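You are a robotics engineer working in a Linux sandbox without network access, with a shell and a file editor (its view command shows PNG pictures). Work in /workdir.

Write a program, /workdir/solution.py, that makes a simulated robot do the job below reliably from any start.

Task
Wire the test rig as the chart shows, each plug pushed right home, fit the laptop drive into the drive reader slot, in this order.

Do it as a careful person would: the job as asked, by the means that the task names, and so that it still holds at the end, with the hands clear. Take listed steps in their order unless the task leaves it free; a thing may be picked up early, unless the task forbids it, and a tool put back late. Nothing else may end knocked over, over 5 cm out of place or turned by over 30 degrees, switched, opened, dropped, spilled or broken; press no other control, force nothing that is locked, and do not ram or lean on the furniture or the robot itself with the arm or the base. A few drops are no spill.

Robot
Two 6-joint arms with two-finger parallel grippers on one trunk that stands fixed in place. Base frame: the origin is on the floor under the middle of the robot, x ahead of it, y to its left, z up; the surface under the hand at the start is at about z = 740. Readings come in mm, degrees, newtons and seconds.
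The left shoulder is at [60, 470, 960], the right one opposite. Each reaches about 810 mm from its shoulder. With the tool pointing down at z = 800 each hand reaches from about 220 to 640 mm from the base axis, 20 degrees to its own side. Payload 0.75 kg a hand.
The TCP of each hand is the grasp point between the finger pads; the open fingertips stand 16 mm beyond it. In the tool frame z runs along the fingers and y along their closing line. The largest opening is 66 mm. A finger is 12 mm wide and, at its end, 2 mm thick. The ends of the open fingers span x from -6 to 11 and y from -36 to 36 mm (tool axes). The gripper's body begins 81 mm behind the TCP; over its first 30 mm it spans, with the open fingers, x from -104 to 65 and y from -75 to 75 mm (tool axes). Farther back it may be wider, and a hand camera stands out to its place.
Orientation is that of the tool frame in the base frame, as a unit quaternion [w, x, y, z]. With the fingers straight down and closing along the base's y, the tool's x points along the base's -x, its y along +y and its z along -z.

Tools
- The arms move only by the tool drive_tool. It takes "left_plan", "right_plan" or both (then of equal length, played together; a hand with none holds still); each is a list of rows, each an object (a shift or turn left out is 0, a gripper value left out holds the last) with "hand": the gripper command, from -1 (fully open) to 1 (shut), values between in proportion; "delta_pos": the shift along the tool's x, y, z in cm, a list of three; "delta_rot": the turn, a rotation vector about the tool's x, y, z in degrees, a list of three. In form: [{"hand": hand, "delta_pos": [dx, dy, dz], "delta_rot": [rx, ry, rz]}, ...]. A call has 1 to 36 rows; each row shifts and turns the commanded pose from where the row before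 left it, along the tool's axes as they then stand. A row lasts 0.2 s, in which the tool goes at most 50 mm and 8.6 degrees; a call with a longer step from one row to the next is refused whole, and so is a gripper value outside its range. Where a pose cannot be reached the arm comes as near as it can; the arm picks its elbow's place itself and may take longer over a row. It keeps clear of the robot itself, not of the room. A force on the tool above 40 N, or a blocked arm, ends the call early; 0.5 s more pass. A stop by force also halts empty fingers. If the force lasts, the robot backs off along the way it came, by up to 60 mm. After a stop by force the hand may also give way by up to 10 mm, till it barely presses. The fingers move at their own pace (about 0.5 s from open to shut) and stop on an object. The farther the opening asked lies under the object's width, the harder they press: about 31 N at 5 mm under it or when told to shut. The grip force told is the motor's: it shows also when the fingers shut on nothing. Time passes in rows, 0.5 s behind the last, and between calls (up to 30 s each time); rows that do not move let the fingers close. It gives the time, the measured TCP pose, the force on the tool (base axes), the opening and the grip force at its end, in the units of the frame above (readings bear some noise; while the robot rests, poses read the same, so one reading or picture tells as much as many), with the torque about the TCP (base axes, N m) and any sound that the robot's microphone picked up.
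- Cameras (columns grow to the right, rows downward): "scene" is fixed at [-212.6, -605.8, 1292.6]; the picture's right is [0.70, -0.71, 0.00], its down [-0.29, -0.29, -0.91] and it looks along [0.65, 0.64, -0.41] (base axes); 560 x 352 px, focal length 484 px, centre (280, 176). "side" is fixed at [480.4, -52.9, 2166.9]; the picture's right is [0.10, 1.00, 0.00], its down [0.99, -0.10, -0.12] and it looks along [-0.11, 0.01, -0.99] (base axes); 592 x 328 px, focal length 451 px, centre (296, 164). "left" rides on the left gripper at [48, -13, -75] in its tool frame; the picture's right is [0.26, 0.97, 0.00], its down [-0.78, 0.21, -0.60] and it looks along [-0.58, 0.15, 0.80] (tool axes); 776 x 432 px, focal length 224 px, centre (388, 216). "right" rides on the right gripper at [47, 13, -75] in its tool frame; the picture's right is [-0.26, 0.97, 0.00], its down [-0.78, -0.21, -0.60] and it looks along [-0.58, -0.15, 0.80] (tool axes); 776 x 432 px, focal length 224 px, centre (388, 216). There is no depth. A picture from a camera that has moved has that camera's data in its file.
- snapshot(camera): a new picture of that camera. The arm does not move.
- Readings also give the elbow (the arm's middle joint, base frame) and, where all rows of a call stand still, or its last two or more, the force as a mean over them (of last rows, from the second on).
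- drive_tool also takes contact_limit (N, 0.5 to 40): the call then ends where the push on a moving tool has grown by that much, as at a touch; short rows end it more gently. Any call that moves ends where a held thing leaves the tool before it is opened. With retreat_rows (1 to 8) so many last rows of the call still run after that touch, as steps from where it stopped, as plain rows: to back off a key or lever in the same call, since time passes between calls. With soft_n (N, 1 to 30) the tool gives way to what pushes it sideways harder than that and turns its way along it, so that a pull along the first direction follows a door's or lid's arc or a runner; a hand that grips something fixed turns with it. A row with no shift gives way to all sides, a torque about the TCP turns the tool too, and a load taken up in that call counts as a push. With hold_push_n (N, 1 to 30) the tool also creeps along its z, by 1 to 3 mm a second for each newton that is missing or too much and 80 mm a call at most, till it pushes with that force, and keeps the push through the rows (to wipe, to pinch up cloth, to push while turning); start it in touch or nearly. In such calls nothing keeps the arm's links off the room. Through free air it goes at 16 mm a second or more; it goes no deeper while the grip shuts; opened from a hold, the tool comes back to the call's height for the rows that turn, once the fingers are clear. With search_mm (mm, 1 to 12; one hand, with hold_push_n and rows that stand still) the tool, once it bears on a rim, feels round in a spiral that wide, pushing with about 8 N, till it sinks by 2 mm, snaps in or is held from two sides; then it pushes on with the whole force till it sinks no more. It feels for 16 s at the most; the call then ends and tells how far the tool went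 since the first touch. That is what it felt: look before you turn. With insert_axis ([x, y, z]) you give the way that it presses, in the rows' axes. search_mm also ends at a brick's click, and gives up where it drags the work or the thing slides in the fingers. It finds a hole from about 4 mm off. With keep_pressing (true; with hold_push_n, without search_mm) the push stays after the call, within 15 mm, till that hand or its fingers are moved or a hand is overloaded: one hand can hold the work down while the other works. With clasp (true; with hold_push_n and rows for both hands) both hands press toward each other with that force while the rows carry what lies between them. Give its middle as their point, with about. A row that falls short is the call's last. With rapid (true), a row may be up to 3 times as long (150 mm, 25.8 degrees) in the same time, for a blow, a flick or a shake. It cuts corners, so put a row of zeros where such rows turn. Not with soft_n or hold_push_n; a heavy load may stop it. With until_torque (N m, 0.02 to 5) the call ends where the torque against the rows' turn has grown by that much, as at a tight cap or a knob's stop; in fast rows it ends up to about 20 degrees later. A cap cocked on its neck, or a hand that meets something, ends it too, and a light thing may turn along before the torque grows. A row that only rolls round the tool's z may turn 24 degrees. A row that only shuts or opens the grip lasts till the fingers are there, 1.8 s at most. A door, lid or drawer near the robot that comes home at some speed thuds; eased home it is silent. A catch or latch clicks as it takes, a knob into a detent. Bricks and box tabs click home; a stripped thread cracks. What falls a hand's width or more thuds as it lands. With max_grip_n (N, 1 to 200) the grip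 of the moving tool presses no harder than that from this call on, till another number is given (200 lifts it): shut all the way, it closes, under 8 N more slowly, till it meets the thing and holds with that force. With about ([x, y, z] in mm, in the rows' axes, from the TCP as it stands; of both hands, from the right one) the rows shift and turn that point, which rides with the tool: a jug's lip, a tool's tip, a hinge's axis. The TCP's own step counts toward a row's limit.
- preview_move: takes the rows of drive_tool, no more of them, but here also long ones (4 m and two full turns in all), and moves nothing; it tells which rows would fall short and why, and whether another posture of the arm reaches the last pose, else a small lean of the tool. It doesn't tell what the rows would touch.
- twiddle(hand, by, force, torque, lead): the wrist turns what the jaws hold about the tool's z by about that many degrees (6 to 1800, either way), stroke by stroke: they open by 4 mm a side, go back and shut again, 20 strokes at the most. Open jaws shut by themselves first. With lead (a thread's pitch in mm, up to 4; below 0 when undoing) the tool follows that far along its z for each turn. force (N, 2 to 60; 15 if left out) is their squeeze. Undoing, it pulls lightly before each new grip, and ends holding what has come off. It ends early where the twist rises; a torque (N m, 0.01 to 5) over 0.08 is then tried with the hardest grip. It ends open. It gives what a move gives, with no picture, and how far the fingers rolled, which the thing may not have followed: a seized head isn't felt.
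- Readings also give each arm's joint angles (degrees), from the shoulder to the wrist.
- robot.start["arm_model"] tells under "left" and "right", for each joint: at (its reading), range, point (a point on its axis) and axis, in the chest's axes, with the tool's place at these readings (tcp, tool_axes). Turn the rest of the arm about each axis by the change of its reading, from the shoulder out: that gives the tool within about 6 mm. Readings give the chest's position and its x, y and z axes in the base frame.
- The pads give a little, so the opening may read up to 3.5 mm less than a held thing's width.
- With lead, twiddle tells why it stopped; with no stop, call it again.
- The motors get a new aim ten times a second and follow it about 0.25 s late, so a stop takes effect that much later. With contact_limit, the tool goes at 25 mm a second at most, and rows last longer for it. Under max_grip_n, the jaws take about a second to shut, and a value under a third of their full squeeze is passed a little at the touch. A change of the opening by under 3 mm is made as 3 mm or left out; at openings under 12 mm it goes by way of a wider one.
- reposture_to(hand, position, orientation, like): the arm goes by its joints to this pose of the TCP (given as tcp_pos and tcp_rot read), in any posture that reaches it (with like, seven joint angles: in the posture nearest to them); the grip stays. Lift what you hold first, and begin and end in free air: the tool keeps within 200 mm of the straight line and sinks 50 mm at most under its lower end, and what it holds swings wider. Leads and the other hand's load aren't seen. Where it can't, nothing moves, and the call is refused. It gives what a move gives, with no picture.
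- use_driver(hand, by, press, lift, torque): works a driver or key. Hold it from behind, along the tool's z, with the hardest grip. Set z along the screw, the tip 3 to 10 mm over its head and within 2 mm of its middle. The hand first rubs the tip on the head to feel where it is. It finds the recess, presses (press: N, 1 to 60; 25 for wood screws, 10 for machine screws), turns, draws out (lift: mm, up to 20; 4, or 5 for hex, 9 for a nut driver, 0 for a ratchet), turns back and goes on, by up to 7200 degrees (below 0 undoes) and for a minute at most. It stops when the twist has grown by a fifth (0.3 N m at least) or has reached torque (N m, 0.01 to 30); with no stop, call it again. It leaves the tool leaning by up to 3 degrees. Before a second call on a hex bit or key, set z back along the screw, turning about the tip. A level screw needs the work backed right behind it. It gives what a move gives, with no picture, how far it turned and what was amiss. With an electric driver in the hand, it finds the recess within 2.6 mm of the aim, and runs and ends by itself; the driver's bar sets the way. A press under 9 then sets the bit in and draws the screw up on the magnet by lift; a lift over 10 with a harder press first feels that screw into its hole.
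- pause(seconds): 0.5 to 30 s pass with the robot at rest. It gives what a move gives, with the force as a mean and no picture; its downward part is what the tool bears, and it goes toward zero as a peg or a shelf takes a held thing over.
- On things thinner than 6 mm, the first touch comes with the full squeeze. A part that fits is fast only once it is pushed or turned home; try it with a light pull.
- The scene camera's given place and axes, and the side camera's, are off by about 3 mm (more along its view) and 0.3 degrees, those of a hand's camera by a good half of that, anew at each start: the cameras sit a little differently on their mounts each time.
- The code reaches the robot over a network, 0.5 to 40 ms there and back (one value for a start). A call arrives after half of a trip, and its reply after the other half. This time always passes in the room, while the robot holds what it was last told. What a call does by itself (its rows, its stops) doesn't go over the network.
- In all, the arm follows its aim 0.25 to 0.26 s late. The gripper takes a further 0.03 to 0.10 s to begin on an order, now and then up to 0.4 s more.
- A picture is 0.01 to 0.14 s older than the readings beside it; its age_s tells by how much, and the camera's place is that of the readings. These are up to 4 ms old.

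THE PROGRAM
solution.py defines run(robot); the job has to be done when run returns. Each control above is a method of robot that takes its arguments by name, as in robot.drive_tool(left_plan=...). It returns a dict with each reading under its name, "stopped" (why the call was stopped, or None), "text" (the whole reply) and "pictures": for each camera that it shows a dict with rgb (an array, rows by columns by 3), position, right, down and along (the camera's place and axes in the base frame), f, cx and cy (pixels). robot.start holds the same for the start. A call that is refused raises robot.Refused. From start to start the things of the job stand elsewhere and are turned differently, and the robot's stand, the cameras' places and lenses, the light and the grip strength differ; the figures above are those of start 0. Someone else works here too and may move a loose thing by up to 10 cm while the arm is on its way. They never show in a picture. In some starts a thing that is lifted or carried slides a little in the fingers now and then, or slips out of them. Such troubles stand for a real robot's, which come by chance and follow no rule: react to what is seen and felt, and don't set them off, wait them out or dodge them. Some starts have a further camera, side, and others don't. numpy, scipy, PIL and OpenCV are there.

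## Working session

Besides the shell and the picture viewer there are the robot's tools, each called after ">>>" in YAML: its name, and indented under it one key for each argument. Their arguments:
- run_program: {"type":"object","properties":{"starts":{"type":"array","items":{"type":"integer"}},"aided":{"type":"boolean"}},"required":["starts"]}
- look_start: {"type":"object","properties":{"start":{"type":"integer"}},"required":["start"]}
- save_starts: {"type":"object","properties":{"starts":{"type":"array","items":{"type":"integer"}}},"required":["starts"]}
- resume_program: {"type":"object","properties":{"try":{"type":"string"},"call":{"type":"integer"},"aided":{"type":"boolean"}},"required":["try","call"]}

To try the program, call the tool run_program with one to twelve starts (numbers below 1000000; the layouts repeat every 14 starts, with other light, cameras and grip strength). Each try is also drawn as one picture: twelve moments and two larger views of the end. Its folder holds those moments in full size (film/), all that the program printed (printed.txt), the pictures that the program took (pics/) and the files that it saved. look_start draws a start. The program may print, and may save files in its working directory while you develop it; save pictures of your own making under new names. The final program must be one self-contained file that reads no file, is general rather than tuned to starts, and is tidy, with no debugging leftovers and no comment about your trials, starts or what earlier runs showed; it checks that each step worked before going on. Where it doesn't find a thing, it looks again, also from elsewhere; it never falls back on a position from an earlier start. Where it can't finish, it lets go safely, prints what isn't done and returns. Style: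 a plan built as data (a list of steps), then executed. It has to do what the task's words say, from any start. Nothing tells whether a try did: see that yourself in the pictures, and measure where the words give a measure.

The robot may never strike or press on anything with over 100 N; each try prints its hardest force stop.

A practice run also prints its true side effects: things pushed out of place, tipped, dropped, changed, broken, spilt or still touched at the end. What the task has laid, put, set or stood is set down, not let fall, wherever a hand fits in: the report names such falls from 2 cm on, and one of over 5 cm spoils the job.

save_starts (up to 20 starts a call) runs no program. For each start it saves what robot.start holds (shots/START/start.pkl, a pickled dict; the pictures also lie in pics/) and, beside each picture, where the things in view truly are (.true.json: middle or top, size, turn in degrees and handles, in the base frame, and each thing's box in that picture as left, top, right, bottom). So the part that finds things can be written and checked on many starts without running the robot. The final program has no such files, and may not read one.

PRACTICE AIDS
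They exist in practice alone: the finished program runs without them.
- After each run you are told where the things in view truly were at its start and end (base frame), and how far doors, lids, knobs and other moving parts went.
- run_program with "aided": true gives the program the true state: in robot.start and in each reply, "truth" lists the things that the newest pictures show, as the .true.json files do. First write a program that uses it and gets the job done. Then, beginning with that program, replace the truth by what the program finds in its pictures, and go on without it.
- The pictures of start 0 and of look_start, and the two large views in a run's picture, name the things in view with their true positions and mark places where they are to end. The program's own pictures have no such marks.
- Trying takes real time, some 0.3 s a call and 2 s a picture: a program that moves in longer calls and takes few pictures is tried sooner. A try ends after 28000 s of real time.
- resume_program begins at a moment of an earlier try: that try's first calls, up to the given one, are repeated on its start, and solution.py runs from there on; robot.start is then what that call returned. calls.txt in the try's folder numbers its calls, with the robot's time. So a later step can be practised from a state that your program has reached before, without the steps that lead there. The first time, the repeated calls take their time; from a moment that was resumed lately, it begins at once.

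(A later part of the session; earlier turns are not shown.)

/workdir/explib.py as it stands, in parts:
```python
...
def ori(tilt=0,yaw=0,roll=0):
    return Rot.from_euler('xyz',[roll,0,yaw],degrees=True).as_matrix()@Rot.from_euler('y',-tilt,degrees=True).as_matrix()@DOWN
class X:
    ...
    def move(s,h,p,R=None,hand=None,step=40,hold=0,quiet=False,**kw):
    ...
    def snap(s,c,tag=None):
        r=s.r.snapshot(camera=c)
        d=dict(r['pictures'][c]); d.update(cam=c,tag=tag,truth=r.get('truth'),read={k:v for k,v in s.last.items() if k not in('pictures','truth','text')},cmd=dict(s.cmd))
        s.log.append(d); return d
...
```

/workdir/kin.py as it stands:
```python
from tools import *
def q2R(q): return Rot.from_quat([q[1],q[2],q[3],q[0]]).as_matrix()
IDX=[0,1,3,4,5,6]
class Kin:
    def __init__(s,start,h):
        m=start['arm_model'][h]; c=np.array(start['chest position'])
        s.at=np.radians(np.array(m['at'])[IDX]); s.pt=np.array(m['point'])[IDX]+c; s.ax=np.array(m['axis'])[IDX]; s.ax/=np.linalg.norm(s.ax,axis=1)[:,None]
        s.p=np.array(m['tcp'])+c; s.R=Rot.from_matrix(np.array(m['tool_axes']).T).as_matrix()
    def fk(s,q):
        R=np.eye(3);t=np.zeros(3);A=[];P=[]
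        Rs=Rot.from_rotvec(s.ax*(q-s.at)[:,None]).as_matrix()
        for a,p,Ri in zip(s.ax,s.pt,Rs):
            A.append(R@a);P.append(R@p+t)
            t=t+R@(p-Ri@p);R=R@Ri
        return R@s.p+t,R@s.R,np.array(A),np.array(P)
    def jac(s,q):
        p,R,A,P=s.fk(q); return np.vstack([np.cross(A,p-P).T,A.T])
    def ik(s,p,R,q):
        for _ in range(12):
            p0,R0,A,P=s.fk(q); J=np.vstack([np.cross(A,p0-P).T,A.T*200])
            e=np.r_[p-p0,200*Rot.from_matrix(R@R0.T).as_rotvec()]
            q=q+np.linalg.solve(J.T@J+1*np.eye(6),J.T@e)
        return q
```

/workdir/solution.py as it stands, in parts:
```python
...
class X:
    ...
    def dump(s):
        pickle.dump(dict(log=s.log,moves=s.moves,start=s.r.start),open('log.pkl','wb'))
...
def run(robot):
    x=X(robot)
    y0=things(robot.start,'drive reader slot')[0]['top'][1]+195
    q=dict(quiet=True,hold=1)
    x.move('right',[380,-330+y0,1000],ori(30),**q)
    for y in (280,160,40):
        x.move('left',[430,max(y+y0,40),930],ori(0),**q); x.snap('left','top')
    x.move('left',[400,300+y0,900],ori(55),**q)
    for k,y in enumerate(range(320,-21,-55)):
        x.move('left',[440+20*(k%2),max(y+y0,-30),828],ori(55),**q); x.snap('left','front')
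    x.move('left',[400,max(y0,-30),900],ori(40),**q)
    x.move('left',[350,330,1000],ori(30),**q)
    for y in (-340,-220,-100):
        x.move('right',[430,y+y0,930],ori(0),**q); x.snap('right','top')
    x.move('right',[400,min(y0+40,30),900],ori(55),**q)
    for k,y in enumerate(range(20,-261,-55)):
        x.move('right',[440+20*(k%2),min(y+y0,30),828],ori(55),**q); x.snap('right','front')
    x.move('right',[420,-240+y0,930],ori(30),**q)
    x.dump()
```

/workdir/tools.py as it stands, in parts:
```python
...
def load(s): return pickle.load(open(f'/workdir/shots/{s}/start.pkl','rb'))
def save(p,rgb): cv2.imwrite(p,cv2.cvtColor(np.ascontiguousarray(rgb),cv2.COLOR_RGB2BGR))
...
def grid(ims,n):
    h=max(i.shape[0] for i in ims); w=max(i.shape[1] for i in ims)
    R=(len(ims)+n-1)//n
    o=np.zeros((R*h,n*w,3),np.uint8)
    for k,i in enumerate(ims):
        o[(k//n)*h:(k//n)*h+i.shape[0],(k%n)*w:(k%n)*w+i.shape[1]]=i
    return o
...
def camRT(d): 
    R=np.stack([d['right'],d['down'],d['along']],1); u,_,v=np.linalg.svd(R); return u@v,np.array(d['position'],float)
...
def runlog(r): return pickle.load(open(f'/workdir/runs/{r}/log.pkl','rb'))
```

View /workdir/tmp/a.png

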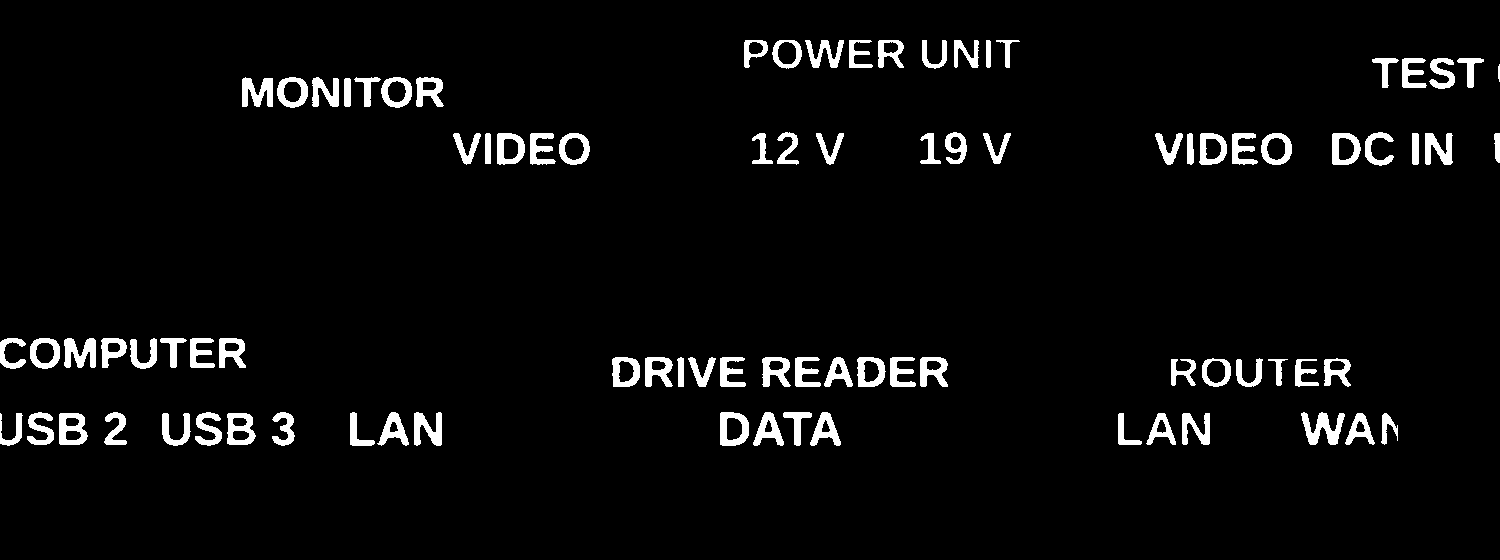

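```bash
cd /workdir; cat > src/a_base.py <<'E'
"""Wire the test rig as its chart shows, then fit the laptop drive into the drive reader slot.

All places are in the rig's frame, in mm: x runs into the devices' fronts (which lie in x = 0), y along the
rig to the left (the drive reader's socket is at y = 0) and z up from the bench top. The hand cameras find
this frame from the lettering on the fronts, which also calibrates the arms as they work.
"""
import base64
import itertools
from collections import namedtuple

import cv2
import numpy as np
from scipy.spatial.transform import Rotation

# ----------------------------------------------------------------------------------------------- geometry

EX, EY, EZ = np.eye(3)
DOWN = np.diag([-1.0, 1.0, -1.0])


def turn(vector):
    """Rotation matrix of a rotation vector in degrees."""
    return cv2.Rodrigues(np.radians(np.asarray(vector, float)))[0]


def turn_of(matrix):
    """Rotation vector in degrees of a rotation matrix."""
    return np.degrees(Rotation.from_matrix(matrix).as_rotvec())


def norm(vector):
    return float(np.linalg.norm(vector))


def unit(vector):
    return np.asarray(vector, float) / max(norm(vector), 1e-9)


def wrap(angle):
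    return (angle + 180.0) % 360.0 - 180.0


def heading(vector):
    return float(np.degrees(np.arctan2(vector[1], vector[0])))


def hand_axes(lean, yaw=0.0):
    """Tool axes with the fingers leaning forward from straight down, then turned about the vertical."""
    return turn(EZ * yaw) @ turn(-EY * lean) @ DOWN


class Pose:
    """A rigid placement: axes R (as columns) and origin p."""

    def __init__(self, R=np.eye(3), p=(0, 0, 0)):
        self.R, self.p = np.array(R, float), np.array(p, float)

    def __matmul__(self, other):
        return Pose(self.R @ other.R, self.R @ other.p + self.p)

    def __call__(self, points):
        return np.asarray(points, float) @ self.R.T + self.p

    @property
    def inv(self):
        return Pose(self.R.T, -self.R.T @ self.p)

    def moved(self, shift=(0, 0, 0), by=(0, 0, 0)):
        """Shifted, and turned about its own origin, along the outer frame's axes."""
        return Pose(turn(by) @ self.R, self.p + shift)

    def minus(self, other):
        """The six numbers for which other.moved() gives this pose."""
        return np.r_[self.p - other.p, turn_of(self.R @ other.R.T)]


def jacobian(function, x, step=1e-3):
    value = function(x)
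    return value, np.stack([(function(x + d) - value) / step for d in np.eye(len(x)) * step], -1)


class View:
    """A picture with its camera's pose in the rig's frame."""

    def __init__(self, picture, pose):
        self.rgb = np.asarray(picture["rgb"], np.float32)
        self.grey = self.rgb @ np.float32([0.3, 0.55, 0.15])
        self.f = picture["f"]
        self.centre = np.array([picture["cx"], picture["cy"]]) - 0.5
        self.pose = pose
        self.free = np.ones(self.grey.shape, bool)
        self.located = False

    def project(self, points, pose=None):
        pose = pose or self.pose
        local = (np.asarray(points, float) - pose.p) @ pose.R
        return self.centre + self.f * local[..., :2] / np.maximum(local[..., 2:], 1e-3)

    def rays(self, pixels):
        flat = (np.asarray(pixels, float) - self.centre) / self.f
        return np.concatenate([flat, np.ones_like(flat[..., :1])], -1) @ self.pose.R.T

    def on_plane(self, pixels, axis, level):
        rays = self.rays(pixels)
        return self.pose.p + rays * ((level - self.pose.p[axis]) / rays[..., axis])[..., None]

    def sample(self, image, pixels, outside=0):
        flat = np.clip(pixels, -9, 4000).astype(np.float32)
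        if flat.ndim == 2:
            return self.sample(image, flat[None], outside)[0]
        return cv2.remap(image, flat[..., 0], flat[..., 1], cv2.INTER_LINEAR, borderValue=(outside,) * 3)

    def sees(self, pixels):
        return self.sample(self.free.astype(np.float32), pixels) > 0.99


E
cat > src/b_rig.py <<'E'
# ------------------------------------------------------------------------------------------------ the rig

SOCKET_Z = 35.0
Device = namedtuple("Device", "left right top shade ink")
DEVICES = {
    "monitor": Device(558, 410, 68, 42, 185),
    "power unit": Device(391, 309, 78, 136, 36),
    "test computer": Device(289, 71, 73, 65, 165),
    "drive reader": Device(49, -49, 68, 54, 165),
    "router": Device(-71, -169, 68, 135, 36),
}
Socket = namedtuple("Socket", "y width height")
SOCKETS = {
    ("monitor", "VIDEO"): Socket(440, 15.2, 5.6),
    ("power unit", "12 V"): Socket(371, 6.5, None),
    ("power unit", "19 V"): Socket(329, 6.5, None),
    ("test computer", "VIDEO"): Socket(264, 15.2, 5.6),
    ("test computer", "DC IN"): Socket(222, 6.5, None),
    ("test computer", "USB 2"): Socket(180, 13.2, 5.6),
    ("test computer", "USB 3"): Socket(138, 13.2, 5.6),
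    ("test computer", "LAN"): Socket(96, 12.9, 9.1),
    ("drive reader", "DATA"): Socket(0, 13.2, 5.6),
    ("router", "LAN"): Socket(-96, 12.9, 9.1),
    ("router", "WAN"): Socket(-144, 12.9, 9.1),
}
LETTERING = """
@INK@
"""


class Fronts:
    """A drawing of the devices' fronts, by which a hand camera finds where it is."""

    LEFT, TOP, STEP = 570.0, 85.0, 0.5

    def __init__(self):
        ink = cv2.imdecode(np.frombuffer(base64.b64decode(LETTERING), np.uint8), cv2.IMREAD_GRAYSCALE) > 0
        y, z = np.meshgrid(self.LEFT - 0.25 * np.arange(ink.shape[1]), self.TOP - 0.25 * np.arange(ink.shape[0]))
        fine = np.full(ink.shape, 90, np.float32)
        for device in DEVICES.values():
            face = (y < device.left + 3) & (y > device.right - 3)
            fine[face] = np.where(ink[face], device.ink, device.shade)
        for socket in SOCKETS.values():
            across, up = np.abs(y - socket.y), np.abs(z - SOCKET_Z)
            beyond = (np.maximum(across - socket.width / 2, up - socket.height / 2) if socket.height
                      else np.hypot(across, up) - socket.width / 2)
            for rim, shade in ((0.6, 125), (0.0, 33)):
                fine += (shade - fine) * np.clip(0.5 - (beyond - rim) / 0.25, 0, 1).astype(np.float32)
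        self.drawing = cv2.GaussianBlur(fine, (0, 0), 0.8)[::2, ::2]
        self.grid = np.stack([0 * y, y, z], -1)[::2, ::2]
        self.patches = [self._window(s.y, SOCKET_Z, s.width + 5, (s.height or s.width) + 4) for s in SOCKETS.values()]
        words = cv2.morphologyEx(ink.astype(np.uint8), cv2.MORPH_CLOSE, np.ones((1, 25), np.uint8))
        for left, top, width, height, _ in cv2.connectedComponentsWithStats(words)[2][1:] / 4:
            headroom = 1.5 if top > 28 else 0.0
            for middle in np.linspace(left + 4.5, left + width - 4.5, max(2, int(width / 6))):
                self.patches.append(self._window(self.LEFT - middle, self.TOP - top - (height + 1.5 - headroom) / 2,
                                                 12, height + 1.5 + headroom))
        self.middles = np.array([self.grid[patch].mean((0, 1)) for patch in self.patches])
        self.sift = cv2.SIFT_create(contrastThreshold=0.02)
        self.keys = self.sift.detectAndCompute(cv2.GaussianBlur(self.drawing, (0, 0), 1.0).astype(np.uint8), None)

    def _window(self, y, z, width, height):
        rows = np.round((self.TOP - z + np.array([-height, height]) / 2) / self.STEP).astype(int)
        columns = np.round((self.LEFT - y + np.array([-width, width]) / 2) / self.STEP).astype(int)
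        return slice(rows[0], rows[1] + 1), slice(columns[0], columns[1] + 1)

    def _flatten(self, view, pose, margin):
        """The picture as it falls on the plane of the fronts, with a margin of so many cells all round."""
        corner = np.array([0, self.LEFT, self.TOP]) + (EY + EZ) * margin * self.STEP
        lens = np.array([[view.f, 0, view.centre[0]], [0, view.f, view.centre[1]], [0, 0, 1]])
        warp = lens @ pose.R.T @ np.c_[-EY * self.STEP, -EZ * self.STEP, corner - pose.p]
        size = self.drawing.shape[1] + 2 * margin, self.drawing.shape[0] + 2 * margin
        return cv2.warpPerspective(view.grey, warp, size, flags=cv2.INTER_CUBIC | cv2.WARP_INVERSE_MAP), corner

    def _match(self, view, pose, reach):
        """For each patch in sight: its place, where it shows on the plane, and how well it fits there."""
        margin = int(reach / self.STEP) + 2
        flat, _ = self._flatten(view, pose, margin)
        pixels = view.project(self.middles, pose)
        blurs = [1 / np.maximum(np.linalg.norm(view.project(self.middles + axis, pose) - pixels, axis=1), 0.05)
                 for axis in (EY, EZ)]
        usable = (blurs[0] < 2.2) & (blurs[1] < 2.6)
        for dy, dz in itertools.product((-1, 1), repeat=2):
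            usable &= view.sees(view.project(self.middles + [0, 5 * dy, 4 * dz], pose))
        found = []
        for k in np.flatnonzero(usable):
            rows, columns = self.patches[k]
            wide = self.drawing[rows.start - 8:rows.stop + 8, columns.start - 8:columns.stop + 8]
            patch = cv2.GaussianBlur(wide, (0, 0), 1.2 * blurs[0][k], sigmaY=1.2 * blurs[1][k])[8:-8, 8:-8]
            area = flat[rows.start:rows.stop + 2 * margin, columns.start:columns.stop + 2 * margin]
            score = cv2.matchTemplate(area, patch, cv2.TM_CCOEFF_NORMED)
            r, c = np.unravel_index(np.argmax(score), score.shape)
            if score[r, c] > 0.72 and 0 < r < 2 * margin and 0 < c < 2 * margin:
                offset = [(a - b) / (2 * (a + b - 2 * top) - 1e-9)
                          for a, top, b in (score[r, c - 1:c + 2], score[r - 1:r + 2, c])]
                shift = (np.array([0, c + offset[0], r + offset[1]]) - [0, margin, margin]) * self.STEP
                found.append((self.middles[k], self.middles[k] - shift, score[r, c]))
        return [np.array(column) for column in zip(*found)]

    @staticmethod
    def _consensus(places, shown, tolerance):
        """The largest set of matches that one shift, turn and stretch of the plane explains."""
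        a, b = places[:, 1] + 1j * places[:, 2], shown[:, 1] + 1j * shown[:, 2]
        i, j = np.triu_indices(len(a))
        apart = np.abs(a[i] - a[j]) > 12
        factor = np.where(apart, (b[i] - b[j]) / np.where(apart, a[i] - a[j], 1), 1)
        miss = np.abs(b[i, None] + factor[:, None] * (a - a[i, None]) - b)
        agree = (miss < tolerance + 0.015 * np.abs(a - a[i, None])) & (np.abs(factor - 1) < 0.3)[:, None]
        return agree[np.argmax(agree.sum(1))]

    @staticmethod
    def _solve(view, prior, spread, pose, places, pixels, noise):
        """The camera pose that best fits the matches and the prior, its covariance, and the matches kept."""
        x = pose.minus(prior)
        for slack in (30, 10, 5, 3, 2.5, 2.5):
            miss, J = jacobian(lambda v: (view.project(places, prior.moved(v[:3], v[3:])) - pixels) / noise[:, None], x)
            weight = 1 / (1 + (miss ** 2).sum(1) / slack ** 2) ** 2
            H = np.einsum("n,nia,nib->ab", weight, J, J) + np.diag(spread ** -2.0)
            x = x - np.linalg.solve(H, np.einsum("n,nia,ni->a", weight, J, miss) + x / spread ** 2)
        return prior.moved(x[:3], x[3:]), np.linalg.inv(H), weight > 0.2

    def locate(self, view, doubt):
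        """Correct the view's pose, which may be so many mm off. Tells whether the fronts were recognised."""
        prior = pose = view.pose
        spread = np.repeat([doubt, doubt / 3], 3).astype(float)
        for reach in (3 + 2 * doubt, 2.5, 1.5):
            found = self._match(view, pose, reach)
            if not found or len(found[0]) < 4:
                return False
            keep = self._consensus(found[0], found[1], 1.2) if reach > 3 else slice(None)
            places, shown, score = (column[keep] for column in found)
            pose, cover, kept = self._solve(view, prior, spread, pose, places, view.project(shown, pose),
                                            0.12 + 1.5 * (1 - score))
        if kept.sum() < 5 or np.ptp(places[kept, 1]) < 20 or score[kept].mean() < 0.82:
            return False
        view.pose, view.cover, view.matches, view.located = pose, cover, places[kept], True
        return True

    def search(self, view):
        """Like locate, for a view whose pose is only roughly known."""
        margin = 150
        flat, corner = self._flatten(view, view.pose, margin)
        keys, marks = self.sift.detectAndCompute(np.clip(flat, 0, 255).astype(np.uint8), None)
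        if marks is None or len(keys) < 10:
            return False
        pairs = [m for near in cv2.BFMatcher().knnMatch(self.keys[1], marks, k=2) for m in near
                 if abs(wrap(self.keys[0][m.queryIdx].angle - keys[m.trainIdx].angle)) < 20
                 and 0.7 < self.keys[0][m.queryIdx].size / keys[m.trainIdx].size < 1.4]
        pairs = sorted(pairs, key=lambda m: m.distance)[:160]
        if len(pairs) < 8:
            return False
        places = [0, self.LEFT, self.TOP] - self.STEP * np.array([(0, *self.keys[0][m.queryIdx].pt) for m in pairs])
        shown = corner - self.STEP * np.array([(0, *keys[m.trainIdx].pt) for m in pairs])
        keep = self._consensus(places, shown, 1.5)
        rough = view.pose
        prior = rough.moved((places - shown)[keep].mean(0))
        view.pose = self._solve(view, prior, np.repeat([25.0, 4.0], 3), prior, places[keep],
                                view.project(shown[keep]), np.full(keep.sum(), 0.7))[0]
        if self.locate(view, 4) and self.locate(view, 4) and len(view.matches) >= 12:
            return True
        view.pose, view.located = rough, False
        return False


E
cat > build.py <<'E'
import glob,sys
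s=''.join(open(f).read() for f in sorted(glob.glob('/workdir/src/[a-y]_*.py'))).replace('@INK@',open('/workdir/src/ink.txt').read())
open('/workdir/core.py','w').write(s)
if len(sys.argv)>1: open('/workdir/solution.py','w').write((s+''.join(open(f).read() for f in sys.argv[1:])).rstrip()+'\n')
E
cat > t1.py <<'E'
import time,glob
from tools import *
from core import *
np.set_printoptions(suppress=True,linewidth=200,precision=2)
F=Fronts(); print(len(F.patches))
out=[]
for r in sorted(glob.glob('runs/00[234]_*')):
    L=runlog(r[5:]) if '002' not in r else None
    if L is None: continue
    s='';T=time.time()
    for i,d in enumerate(L['log']):
        R,t=camRT(d); v=View(d,Pose(R,t-[504,-195,740]))
        ok=F.search(v); s+=f"{len(v.matches) if ok else '-'} "
        out.append((r[5:],i,v.pose.R,v.pose.p,ok,len(v.matches) if ok else 0))
    print(r,s,round((time.time()-T)/len(L['log']),2))
pickle.dump(out,open('tmp/loc.pkl','wb'))
E
python3 build.py; python3 t1.py
```

```text
112
runs/003_start0 - - 15 25 28 27 25 34 40 36 39 32 20 18 20 16 13 13 12 40 64 73 88 94 28 33 34 42 46 48 52 49 51 52 43 43 32 16 15 23 25 20 16 25 37 33 - 73 74 16 14  0.22
runs/003_start2 25 27 31 32 45 57 62 59 61 60 36 28 21 21 27 29 26 23 19 42 67 73 94 97 34 34 42 51 56 52 61 60 54 53 35 40 29 20 12 20 22 19 19 24 36 40 56 - 56 17 16  0.22
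runs/003_start5 19 23 28 32 33 47 57 50 55 53 36 30 20 22 25 26 23 18 15 43 70 75 94 98 21 31 33 35 33 43 47 40 48 49 40 49 36 30 18 25 23 17 15 30 41 59 69 75 73 - -  0.22
runs/004_start1 31 48 42 23 30 30 44 65 62 46 20 47 60 90 66 69 56 58 39  0.24
runs/004_start3 33 54 52 30 30 40 50 64 73 87 50 66 50 92 58 43 51 52 21  0.28
runs/004_start4 25 76 79 49 50 71 73 87 79 83 34 51 46 87 68 47 47 54 23  0.26
runs/004_start6 35 47 51 23 29 33 44 65 69 75 30 55 47 92 57 41 44 38 21  0.25
runs/004_start7 49 59 53 21 26 28 40 65 60 67 55 69 48 82 34 30 42 25 25  0.26
runs/004_start8 50 38 61 25 30 28 51 64 70 86 53 69 55 77 45 37 44 43 24  0.27
```

```bash
cd /workdir; cat > an3.py <<'E'
from kin import *
from core import Pose,turn,turn_of,jacobian
np.set_printoptions(suppress=True,linewidth=200,precision=2)
loc=pickle.load(open('tmp/loc.pkl','rb')); G={}; logs={}
for r,i,R,p,ok,n in loc:
    if not ok or n<20: continue
    if r not in logs: logs[r]=runlog(r)
    d=logs[r]['log'][i]; d['P']=Pose(R,p+[504,-195-(100 if r.endswith('t1') else 0),740]); G.setdefault((r,d['cam']),[]).append(d)
for k,V in G.items():
    h=k[1]; K=Kin(logs[k[0]]['start'],h)
    for d in V:
        q=np.radians(np.array(d['read'][h+'_joint angles'])[IDX]); p=np.array(d['read'][h+'_tcp_pos']); R=q2R(d['read'][h+'_tcp_rot'])
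        d['q']=K.ik(p,R,q); p0,R0,A,P=K.fk(d['q']); d['T']=Pose(R0,p0); d['C']=Pose(*camRT(d)); d['M']=d['T'].inv@d['C']; d['A']=A; d['Pt']=P
    res=[]
    for mode in ('joint','joint+base','full'):
        # linear model of the camera's error
        rows=[];b=[]
        for d in V:
            c=d['C'].p; J=np.vstack([np.cross(d['A'],c-d['Pt']).T*np.pi/180,d['A'].T]); R=d['T'].R; Z=np.zeros((3,3))
            cols=[J*1.5,np.block([[R*1.5,Z],[Z,R*.2]]),np.vstack([np.eye(3),Z])*2]
            if mode!='joint': cols.append(np.vstack([np.cross(np.eye(3),c-[300,0,900]).T*np.pi/180,np.eye(3)])*1.)
            if mode=='full':
                for j in range(6): cols.append(J[:,j:j+1]*[np.sin(d['q'][j]),np.cos(d['q'][j])]*1.)
            W=np.array([1,1,1,3,3,3])[:,None]/.4
            rows.append(np.hstack(cols)*W); b.append(d['P'].minus(d['C'])*W[:,0])
        A=np.vstack(rows);b=np.concatenate(b); x=np.linalg.solve(A.T@A+np.eye(A.shape[1]),A.T@b)
        e=(A@x-b).reshape(-1,6)/W[:,0]; res.append(np.sqrt((e**2).mean(0)))
        if mode=='joint': x0=x
    print(k[0],h,len(V),x0[:6]*1.5,*res)
E
python3 an3.py
```

```text
003_start0 left 16 [ 0.47  0.38 -1.02 -1.91  1.64  0.12] [0.41 0.57 0.4  0.03 0.12 0.05] [0.45 0.59 0.34 0.04 0.11 0.05] [0.35 0.34 0.29 0.05 0.12 0.05]
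003_start0 right 21 [ 0.88  0.49 -0.03 -2.78  0.2   3.84] [0.58 0.39 1.34 0.1  0.52 0.05] [0.63 0.31 1.26 0.1  0.51 0.04] [0.51 0.27 1.18 0.13 0.44 0.08]
003_start2 left 23 [ 0.78  0.24 -0.07 -1.72 -1.99  2.23] [0.38 0.33 1.55 0.05 0.6  0.04] [0.42 0.33 1.54 0.05 0.6  0.04] [0.55 0.4  1.54 0.1  0.52 0.08]
003_start2 right 21 [ 0.32  0.65 -0.5  -1.02 -1.77  0.33] [0.46 0.26 0.76 0.07 0.26 0.04] [0.37 0.25 0.64 0.06 0.26 0.05] [0.38 0.28 0.56 0.07 0.24 0.07]
003_start5 left 21 [ 0.32  0.21  0.2  -0.51 -1.87  2.2 ] [0.37 0.45 1.57 0.21 0.39 0.06] [0.34 0.44 1.54 0.22 0.37 0.06] [0.39 0.46 1.07 0.09 0.32 0.06]
003_start5 right 22 [ 0.24  0.83 -0.74 -1.63  1.02 -0.39] [0.53 0.67 1.86 0.28 0.46 0.05] [0.52 0.64 1.85 0.28 0.46 0.05] [0.3  0.44 1.63 0.23 0.39 0.08]
004_start1 left 10 [-0.62  0.23 -0.22  1.63  0.33 -0.43] [0.25 0.26 0.45 0.05 0.15 0.04] [0.26 0.25 0.44 0.03 0.15 0.04] [0.2  0.11 0.35 0.02 0.14 0.03]
004_start1 right 9 [ 1.26 -0.24  0.53 -4.2  -0.9  -2.42] [0.12 0.36 0.53 0.09 0.26 0.08] [0.14 0.17 0.53 0.04 0.23 0.04] [0.18 0.16 0.4  0.05 0.19 0.04]
004_start3 left 10 [ 0.03 -0.04 -0.63 -0.12  0.22  2.03] [0.15 0.41 0.37 0.04 0.08 0.06] [0.16 0.37 0.31 0.03 0.08 0.04] [0.16 0.18 0.27 0.04 0.07 0.04]
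004_start3 right 9 [-0.23  0.   -0.03  0.88 -1.66  1.4 ] [0.16 0.13 0.68 0.01 0.25 0.02] [0.17 0.13 0.68 0.01 0.25 0.02] [0.16 0.15 0.67 0.02 0.25 0.02]
004_start4 left 10 [ 2.64  0.89  0.09 -8.85 -1.13  3.76] [0.62 0.58 0.56 0.08 0.26 0.14] [0.62 0.52 0.54 0.03 0.21 0.13] [0.56 0.24 0.39 0.07 0.18 0.07]
004_start4 right 9 [ 0.12 -0.78 -0.03 -0.48 -0.53 -1.06] [0.32 0.22 0.96 0.05 0.45 0.05] [0.29 0.29 0.89 0.05 0.45 0.06] [0.27 0.26 0.72 0.06 0.39 0.08]
004_start6 left 10 [-0.8   0.   -0.38  2.2   1.37 -1.14] [0.27 0.37 0.39 0.04 0.12 0.05] [0.28 0.34 0.34 0.01 0.11 0.04] [0.17 0.12 0.25 0.02 0.1  0.03]
004_start6 right 9 [-0.45  0.19  0.28  1.08 -0.38  1.22] [0.24 0.25 0.61 0.06 0.24 0.04] [0.25 0.17 0.56 0.04 0.23 0.04] [0.24 0.15 0.56 0.03 0.23 0.02]
004_start7 left 10 [-1.38  0.09 -0.47  4.1   0.38  0.44] [0.15 0.34 0.47 0.09 0.16 0.08] [0.17 0.28 0.43 0.03 0.14 0.07] [0.21 0.06 0.33 0.03 0.12 0.03]
004_start7 right 9 [-1.76 -0.43 -0.17  5.21 -1.16 -0.14] [0.22 0.19 1.07 0.06 0.49 0.06] [0.25 0.17 1.07 0.07 0.46 0.05] [0.27 0.24 0.98 0.05 0.44 0.04]
004_start8 left 10 [-0.39  0.29 -0.54  1.45 -0.09 -2.67] [0.26 0.25 0.42 0.03 0.14 0.02] [0.27 0.24 0.41 0.02 0.14 0.02] [0.21 0.14 0.34 0.03 0.13 0.05]
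004_start8 right 9 [-0.65 -0.13 -0.08  1.78 -2.4   4.29] [0.22 0.14 1.03 0.04 0.41 0.04] [0.23 0.11 1.03 0.04 0.39 0.03] [0.21 0.19 0.95 0.05 0.39 0.03]
```

```bash
cd /workdir; cat explib.py - > solution.py <<'E'
IDX=[0,1,3,4,5,6]
class Kin:
    def __init__(s,start,h):
        m=start['arm_model'][h]; c=np.array(start['chest position'])
        s.at=np.radians(np.array(m['at'])[IDX]); s.pt=np.array(m['point'])[IDX]+c; s.ax=np.array(m['axis'])[IDX]; s.ax/=np.linalg.norm(s.ax,axis=1)[:,None]
        s.p=np.array(m['tcp'])+c; s.R=Rot.from_matrix(np.array(m['tool_axes']).T).as_matrix()
    def fk(s,q):
        R=np.eye(3);t=np.zeros(3);A=[];P=[]
        Rs=Rot.from_rotvec(s.ax*(q-s.at)[:,None]).as_matrix()
        for a,p,Ri in zip(s.ax,s.pt,Rs):
            A.append(R@a);P.append(R@p+t)
            t=t+R@(p-Ri@p);R=R@Ri
        return R@s.p+t,R@s.R,np.array(A),np.array(P)
def run(robot):
    x=X(robot); rng=np.random.default_rng(1)
    q=dict(quiet=True,hold=2)
    for h,sg in (('left',1),('right',-1)):
        K=Kin(robot.start,h)
        x.move(h,[400,sg*250,1080],ori(85),**q)
        for o in (66,50,35,22,16,12,8):
            x.move(h,[400,sg*250,1080],hand=1-o/33,quiet=True,hold=4); x.snap(h,'finger')
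        x.move(h,[400,sg*250,900],ori(30),hand=-1,**q)
        for y in (250,100,20):
            r=x.move(h,[430,sg*y,830],ori(30),**q)
            q0=np.radians(np.array(r[h+'_joint angles'])[IDX]); d=np.zeros(6)
            for k in range(30):
                d=np.clip(d+rng.normal(size=6)*[.6,.6,.6,1,1,1]*(1 if k%6 else 2)*(.4 if k%3==2 else 1),[-2,-2,-2,-4,-4,-4],[2,2,2,4,4,4])
                p,R,_,_=K.fk(q0+np.radians(d)); x.move(h,p,R,**q); x.moves[-1]['tag']='id'
                if k%5==0: x.snap(h,'id'); x.last=robot.pause(seconds=1); x.moves[-1]['later']={a:b for a,b in x.last.items() if a!='pictures'}
        x.move(h,[350,sg*330,1000],ori(30),**q)
    x.dump()
E
```

```text
(no output)
```

>>> run_program:
  starts: [4,10]

```text
start 4: the program ran to its end; ended at 303 s after 292 calls; force stops 0; side effects: none; picture: runs/005_start4/film.png
truly, at the start (base frame, mm): black video lead middle [329.0, 288.0, 743.0]; black plug middle [411.0, 319.0, 745.0], turned -101.0 degrees; black plug middle [393.0, 229.0, 745.0], turned -101.0 degrees; red power lead middle [351.0, 98.0, 743.0]; red plug middle [428.0, 142.0, 746.0], turned -92.0 degrees; red plug middle [425.0, 50.0, 746.0], turned -92.0 degrees; blue usb lead middle [366.0, -73.0, 743.0]; blue plug middle [439.0, -22.0, 745.0], turned -87.0 degrees; blue plug middle [444.0, -114.0, 745.0], turned -87.0 degrees; green network lead middle [345.0, -213.0, 743.0]; green plug middle [435.0, -212.0, 746.0], turned -120.0 degrees; green plug middle [388.0, -291.0, 746.0], turned -120.0 degrees; laptop drive middle [435.0, -405.0, 795.0], turned -126.0 degrees; drive reader slot top [541.0, -195.0, 811.0], turned -90.0 degrees; wiring chart middle [722.0, -72.0, 873.0], turned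 -86.0 degrees; drive holder middle [435.0, -405.0, 753.0], turned -126.0 degrees
truly, at the end (base frame, mm): black video lead middle [329.0, 288.0, 743.0]; black plug middle [411.0, 319.0, 745.0], turned -101.0 degrees; black plug middle [393.0, 229.0, 745.0], turned -101.0 degrees; red power lead middle [351.0, 98.0, 743.0]; red plug middle [428.0, 142.0, 746.0], turned -92.0 degrees; red plug middle [425.0, 50.0, 746.0], turned -92.0 degrees; blue usb lead middle [366.0, -73.0, 743.0]; blue plug middle [439.0, -22.0, 745.0], turned -87.0 degrees; blue plug middle [444.0, -114.0, 745.0], turned -87.0 degrees; green network lead middle [345.0, -213.0, 743.0]; green plug middle [435.0, -212.0, 746.0], turned -120.0 degrees; green plug middle [388.0, -291.0, 746.0], turned -120.0 degrees; laptop drive middle [435.0, -405.0, 795.0], turned -126.0 degrees; drive reader slot top [541.0, -195.0, 811.0], turned -90.0 degrees; drive holder middle [435.0, -405.0, 753.0], turned -126.0 degrees; battery shell middle [346.0, -545.0, 747.0], turned -2.0 degrees

start 10: the program ran to its end; ended at 304 s after 292 calls; force stops 0; side effects: none; picture: runs/005_start10/film.png
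truly, at the start (base frame, mm): black video lead middle [384.0, 248.0, 743.0]; black plug middle [469.0, 267.0, 745.0], turned -109.0 degrees; black plug middle [440.0, 180.0, 745.0], turned -109.0 degrees; red power lead middle [328.0, 79.0, 743.0]; red plug middle [396.0, 135.0, 746.0], turned -83.0 degrees; red plug middle [408.0, 43.0, 746.0], turned -83.0 degrees; blue usb lead middle [395.0, -40.0, 743.0]; blue plug middle [473.0, 1.0, 745.0], turned -93.0 degrees; blue plug middle [467.0, -90.0, 745.0], turned -93.0 degrees; green network lead middle [297.0, -183.0, 742.0]; green plug middle [380.0, -150.0, 746.0], turned -99.0 degrees; green plug middle [365.0, -241.0, 746.0], turned -99.0 degrees; laptop drive middle [437.0, -380.0, 795.0], turned -97.0 degrees; drive reader slot top [541.0, -195.0, 811.0], turned -90.0 degrees; drive holder middle [437.0, -380.0, 753.0], turned -97.0 degrees; wiring chart middle [699.0, -115.0, 873.0], turned -85.0 degrees
truly, at the end (base frame, mm): black video lead middle [384.0, 248.0, 743.0]; black plug middle [469.0, 267.0, 745.0], turned -109.0 degrees; black plug middle [440.0, 180.0, 745.0], turned -109.0 degrees; red power lead middle [328.0, 79.0, 743.0]; red plug middle [396.0, 135.0, 746.0], turned -83.0 degrees; red plug middle [408.0, 43.0, 746.0], turned -83.0 degrees; blue usb lead middle [395.0, -40.0, 743.0]; blue plug middle [473.0, 1.0, 745.0], turned -93.0 degrees; blue plug middle [467.0, -90.0, 745.0], turned -93.0 degrees; green network lead middle [297.0, -183.0, 742.0]; green plug middle [380.0, -150.0, 746.0], turned -99.0 degrees; green plug middle [365.0, -241.0, 746.0], turned -99.0 degrees; laptop drive middle [437.0, -380.0, 795.0], turned -97.0 degrees; drive reader slot top [541.0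, -195.0, 811.0], turned -90.0 degrees; drive holder middle [437.0, -380.0, 753.0], turned -97.0 degrees; battery shell middle [346.0, -545.0, 747.0], turned -2.0 degrees
```

```bash
cd /workdir; cat >> tools.py <<'E'
def scatter(panels,W=400,H=260,n=4):
    ims=[]
    for title,series in panels:
        im=np.full((H,W,3),255,'u1'); X=np.concatenate([s[0] for s in series]);Y=np.concatenate([s[1] for s in series])
        x0,x1,y0,y1=X.min(),X.max()+1e-9,Y.min(),Y.max()+1e-9
        fx=lambda x:int(10+(x-x0)/(x1-x0)*(W-20)); fy=lambda y:int(H-10-(y-y0)/(y1-y0)*(H-40))
        cv2.line(im,(fx(0),25),(fx(0),H),(200,200,200));cv2.line(im,(0,fy(0)),(W,fy(0)),(200,200,200))
        for k,(xs,ys) in enumerate(series):
            for a,b in zip(xs,ys): cv2.circle(im,(fx(a),fy(b)),2,[(255,0,0),(0,150,0),(0,0,255),(200,150,0),(200,0,200),(0,180,200)][k%6],-1)
        cv2.putText(im,f'{title} x[{x0:.2f},{x1:.2f}] y[{y0:.2f},{y1:.2f}]',(3,14),0,.42,(0,0,0)); cv2.rectangle(im,(0,0),(W-1,H-1),(0,0,0)); ims.append(im)
    return grid(ims,n)
E
cat > an4.py <<'E'
from kin import *
np.set_printoptions(suppress=True,linewidth=200,precision=2)
P=[];D={}
for run,h in (('005_start4','left'),('005_start10','right'),('005_start4','right'),('005_start10','left')):
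    L=runlog(run); K=Kin(L['start'],h); rows=[]; prev=None; cre=[]
    def rd(r): return K.ik(np.array(r[h+'_tcp_pos']),q2R(r[h+'_tcp_rot']),np.radians(np.array(r[h+'_joint angles'])[IDX]))
    for m in L['moves']:
        if m['h']!=h: continue
        q=rd(m['r']); qc=K.ik(m['p'],m['R'],q)
        if m.get('tag')=='id':
            J=K.jac(q); tau=J[:3].T@np.array(m['r'][h+'_contact_force'])/1000+J[3:].T@np.array(m['r'][h+'_torque'])
            rows.append(np.r_[np.degrees(np.r_[qc-prev,q-prev,qc-q]),tau,np.degrees(q)])
        prev=q
        if 'later' in m: prev=rd(m['later']); cre.append(np.array(m['later'][h+'_tcp_pos'])-m['r'][h+'_tcp_pos'])
    A=np.array(rows); D[run,h]=A; print(run,h,'creep',np.abs(cre).mean(0),np.abs(cre).max(0), A[[0,30,60],24:].round(0).tolist())
    if len(D)<=2:
        for j in range(6): P.append((f'{h} j{j} dq vs e',[(A[k*30:k*30+30,6+j],A[k*30:k*30+30,12+j]) for k in range(3)]))
A=D['005_start4','left']
for j in range(6): P.append((f'j{j} e vs tau',[(A[k*30:k*30+30,12+j],A[k*30:k*30+30,18+j]) for k in range(3)]))
pickle.dump(D,open('tmp/id.pkl','wb'))
save('tmp/a.png',scatter(P,n=3,W=480,H=220))
E
python3 an4.py
```

```text
005_start4 left creep [0.14 0.17 0.29] [0.3 0.4 0.7] [[40.0, 17.0, 121.0, -48.0, 27.0, 79.0], [54.0, 33.0, 92.0, -33.0, 43.0, 77.0], [60.0, 44.0, 70.0, -33.0, 53.0, 79.0]]
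005_start10 right creep [0.21 0.2  0.24] [0.5 0.4 0.8] [[39.0, 18.0, 120.0, -46.0, 25.0, 82.0], [55.0, 34.0, 93.0, -36.0, 41.0, 78.0], [58.0, 45.0, 71.0, -32.0, 55.0, 73.0]]
005_start4 right creep [0.17 0.18 0.21] [0.4 0.5 0.7] [[39.0, 17.0, 121.0, -45.0, 25.0, 80.0], [54.0, 35.0, 91.0, -35.0, 41.0, 77.0], [58.0, 44.0, 70.0, -31.0, 55.0, 73.0]]
005_start10 left creep [0.14 0.24 0.37] [0.8 0.9 1.5] [[39.0, 18.0, 121.0, -49.0, 26.0, 81.0], [54.0, 32.0, 93.0, -33.0, 43.0, 78.0], [60.0, 45.0, 70.0, -33.0, 53.0, 79.0]]
```

View /workdir/tmp/a.png

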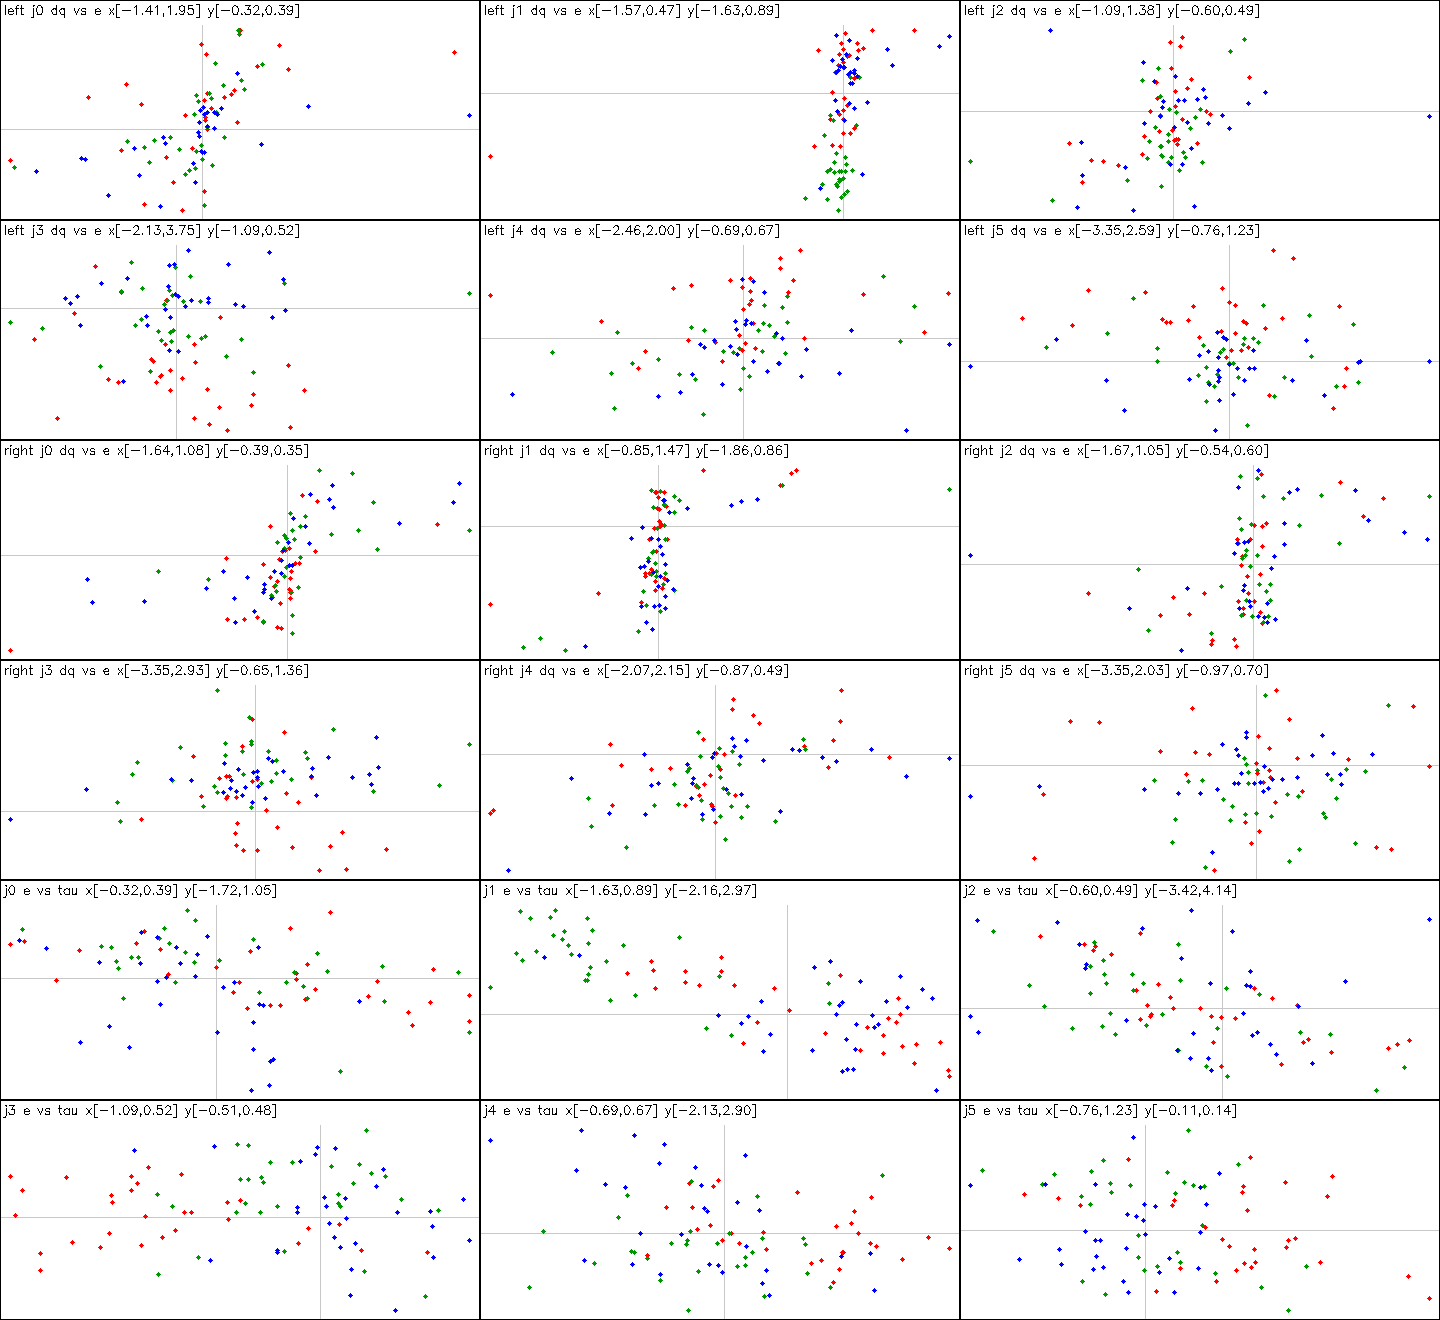

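```bash
cd /workdir; python3 -c "
import pickle,numpy as np
np.set_printoptions(suppress=True,linewidth=200,precision=2,floatmode='fixed',sign=' ')
A=pickle.load(open('tmp/id.pkl','rb'))['005_start10','right']
for r in A[30:60]: print('want',r[0:6],'dq',r[6:12],'e',r[12:18],'tau',r[18:24])
"
```

```text
want [ 1.19  2.03 -0.39  1.99 -1.68 -1.70] dq [ 1.08  1.47 -0.07  1.07 -1.14 -0.98] e [ 0.10  0.56 -0.32  0.92 -0.54 -0.72] tau [-0.46 -0.42  1.50  0.06  1.27 -0.05]
want [-0.26 -0.03  0.25  1.83  0.86 -0.76] dq [-0.09 -0.01 -0.01  1.61  0.83 -0.62] e [-0.17 -0.02  0.25  0.22  0.04 -0.14] tau [ 0.86 -1.01 -1.63 -0.15 -0.96 -0.03]
want [-0.10 -0.16 -0.02  0.40  0.14 -0.58] dq [-0.02  0.03 -0.01  0.08  0.22 -0.12] e [-0.08 -0.20 -0.01  0.32 -0.07 -0.46] tau [-0.11  0.24  0.31  0.05  0.07  0.01]
want [ 0.27 -1.24 -0.12 -0.31 -0.60 -1.54] dq [ 0.11 -0.06  0.11 -1.03 -0.38 -0.59] e [ 0.16 -1.18 -0.22  0.72 -0.22 -0.95] tau [-0.21  1.17  0.17  0.11 -0.11  0.08]
want [ 0.73 -0.84  0.49  0.85 -1.52 -1.33] dq [ 0.51  0.02 -0.07  0.49 -0.82 -1.19] e [ 0.22 -0.87  0.56  0.36 -0.70 -0.14] tau [-0.12  0.37 -1.67 -0.34 -0.89 -0.03]
want [-0.07 -0.76  0.85  0.48 -0.95 -0.29] dq [ 0.06 -0.01  0.41 -0.18 -0.56  0.18] e [-0.13 -0.75  0.44  0.67 -0.38 -0.47] tau [ 0.85 -0.85 -3.13 -0.26 -1.55  0.06]
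want [ 0.14 -2.50  0.60  0.86 -1.51 -0.44] dq [ 0.03 -0.68  0.18  0.29 -1.17  0.00] e [ 0.10 -1.82  0.42  0.57 -0.33 -0.44] tau [ 0.19  0.76 -3.26 -0.53 -1.93 -0.06]
want [ 0.20 -2.32 -0.09  1.33 -0.13  1.22] dq [ 0.08 -0.47  0.08  0.68  0.05  1.28] e [ 0.12 -1.86 -0.17  0.66 -0.17 -0.06] tau [ 0.06  2.98  1.48  0.18 -0.16 -0.10]
want [-0.12 -2.27  0.05  0.71 -0.48 -0.66] dq [ 0.03 -0.59 -0.08  0.29 -0.14 -0.28] e [-0.15 -1.68  0.14  0.43 -0.34 -0.38] tau [ 0.76  1.80 -1.56 -0.13 -1.36 -0.06]
want [-0.19 -1.68 -0.09 -1.78 -0.61 -1.44] dq [-0.07 -0.10  0.04 -1.89 -0.12 -0.94] e [-0.12 -1.58 -0.12  0.10 -0.49 -0.50] tau [ 0.03  2.06  0.29  0.21 -0.28  0.09]
want [-0.28 -0.69 -0.30  0.84 -0.72 -0.50] dq [ 0.03 -0.01  0.06 -0.52 -0.34  0.39] e [-0.32 -0.68 -0.37  1.36 -0.38 -0.89] tau [ 0.56  0.98  0.56  0.10  0.05 -0.09]
want [-0.56 -0.42 -0.33  1.30 -0.35 -0.25] dq [-0.46 -0.03 -0.00  0.70 -0.24 -0.09] e [-0.10 -0.39 -0.33  0.60 -0.10 -0.16] tau [-0.33  1.59  1.67  0.12  0.69 -0.06]
want [-0.05  1.25  1.48 -0.79 -0.10 -0.16] dq [-0.00  0.63  1.05 -1.14  0.29 -0.10] e [-0.05  0.63  0.43  0.35 -0.39 -0.07] tau [-0.03 -2.19 -2.09 -0.31 -0.55  0.05]
want [ 0.72  0.55  0.02  0.24 -0.39 -0.07] dq [ 0.39  0.08 -0.05 -0.17 -0.26 -0.13] e [ 0.34  0.46  0.06  0.41 -0.13  0.07] tau [-0.10 -0.95 -0.15 -0.05  0.38 -0.00]
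want [ 0.54  0.55  0.09 -0.01  0.08  0.76] dq [ 0.19  0.01  0.02 -0.05  0.03  0.11] e [ 0.35  0.54  0.06  0.04  0.05  0.65] tau [-0.51 -0.34  1.11 -0.02  0.69 -0.08]
want [-0.41  0.51 -0.23  0.35  0.01  0.45] dq [-0.14 -0.03  0.09 -0.41 -0.15  1.16] e [-0.27  0.55 -0.33  0.76  0.17 -0.72] tau [-0.06 -0.29  1.49  0.31  0.77  0.05]
want [-0.82  0.50 -0.71  0.56  0.05 -0.10] dq [-0.76  0.10 -0.68  0.22  0.55 -0.11] e [-0.06  0.39 -0.03  0.34 -0.50  0.01] tau [-1.04  1.03  4.30  0.43  2.17 -0.05]
want [-0.22  0.30  0.21  0.23 -0.56  0.33] dq [ 0.03  0.08 -0.08 -0.41  0.09  0.78] e [-0.25  0.22  0.29  0.63 -0.64 -0.45] tau [-0.16 -1.20  0.01  0.03  0.42  0.05]
want [ 0.02  0.27  0.49 -1.95  0.17  2.10] dq [-0.01 -0.02  0.06 -1.85  0.15  1.55] e [ 0.03  0.29  0.43 -0.11  0.02  0.55] tau [-0.46 -1.49 -0.62 -0.15 -0.02  0.05]
want [ 0.35 -0.67  0.57 -1.06 -0.25  0.64] dq [ 0.26  0.03  0.02 -1.61  0.14  0.94] e [ 0.09 -0.71  0.55  0.55 -0.39 -0.31] tau [ 0.26 -0.59 -2.06 -0.23 -1.09  0.04]
want [-0.21 -0.40  0.52  0.85 -0.16  0.21] dq [-0.06 -0.02  0.28  0.18 -0.14  0.50] e [-0.15 -0.37  0.25  0.67 -0.01 -0.28] tau [ 1.02 -1.57 -2.96 -0.31 -1.24  0.04]
want [ 0.56 -1.27  0.16 -1.27 -0.43  0.32] dq [ 0.53  0.01 -0.07 -1.68  0.04  0.80] e [ 0.02 -1.28  0.23  0.42 -0.47 -0.48] tau [-0.41  1.16 -0.42 -0.01 -0.49  0.07]
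want [ 0.53 -0.53 -0.02  0.70 -0.41  0.75] dq [ 0.42 -0.05  0.10 -0.05 -0.16  0.88] e [ 0.11 -0.48 -0.12  0.76 -0.25 -0.13] tau [-0.08 -0.00 -0.75 -0.27 -0.18 -0.10]
want [ 0.11 -0.57  0.65  0.74 -0.41  0.10] dq [ 0.04 -0.01  0.51 -0.05 -0.18  0.37] e [ 0.06 -0.56  0.14  0.79 -0.23 -0.27] tau [ 0.01 -0.80 -2.93 -0.61 -1.26 -0.05]
want [ 0.06  0.06 -0.68  3.68 -0.18  1.02] dq [-0.00  0.03 -0.25  2.93  0.11  1.06] e [ 0.07  0.03 -0.43  0.75 -0.29 -0.04] tau [-1.30  1.55  3.74  0.28  1.73 -0.10]
want [ 0.07 -0.75 -1.03 -0.27 -0.06 -0.04] dq [-0.01 -0.03 -0.62 -0.55  0.02  0.01] e [ 0.08 -0.72 -0.41  0.28 -0.09 -0.05] tau [-1.06  1.81  2.29  0.35  0.85  0.08]
want [ 0.07 -0.88 -0.32  0.97 -0.48 -0.27] dq [ 0.08  0.08 -0.19 -0.08 -0.13  0.51] e [-0.01 -0.96 -0.14  1.05 -0.35 -0.78] tau [-0.18  1.42  0.96  0.06  0.34 -0.07]
want [-0.01 -1.05 -0.26  2.81  0.92 -0.69] dq [-0.06 -0.07 -0.04  2.51  0.80 -0.38] e [ 0.05 -0.98 -0.23  0.29  0.12 -0.31] tau [ 0.09  1.75  1.45  0.24  0.16 -0.02]
want [-0.41  0.36 -0.02 -0.30 -0.24 -0.82] dq [-0.14  0.03 -0.06 -0.52  0.24 -0.30] e [-0.28  0.33  0.04  0.22 -0.47 -0.51] tau [-0.30 -0.79  0.87  0.19  0.85  0.09]
want [ 0.19  0.37  0.05 -0.65 -0.18 -0.94] dq [ 0.02  0.03 -0.04 -0.71  0.07 -0.79] e [ 0.17  0.34  0.09  0.06 -0.26 -0.15] tau [-0.28 -0.68  0.33  0.12  0.58  0.12]
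```

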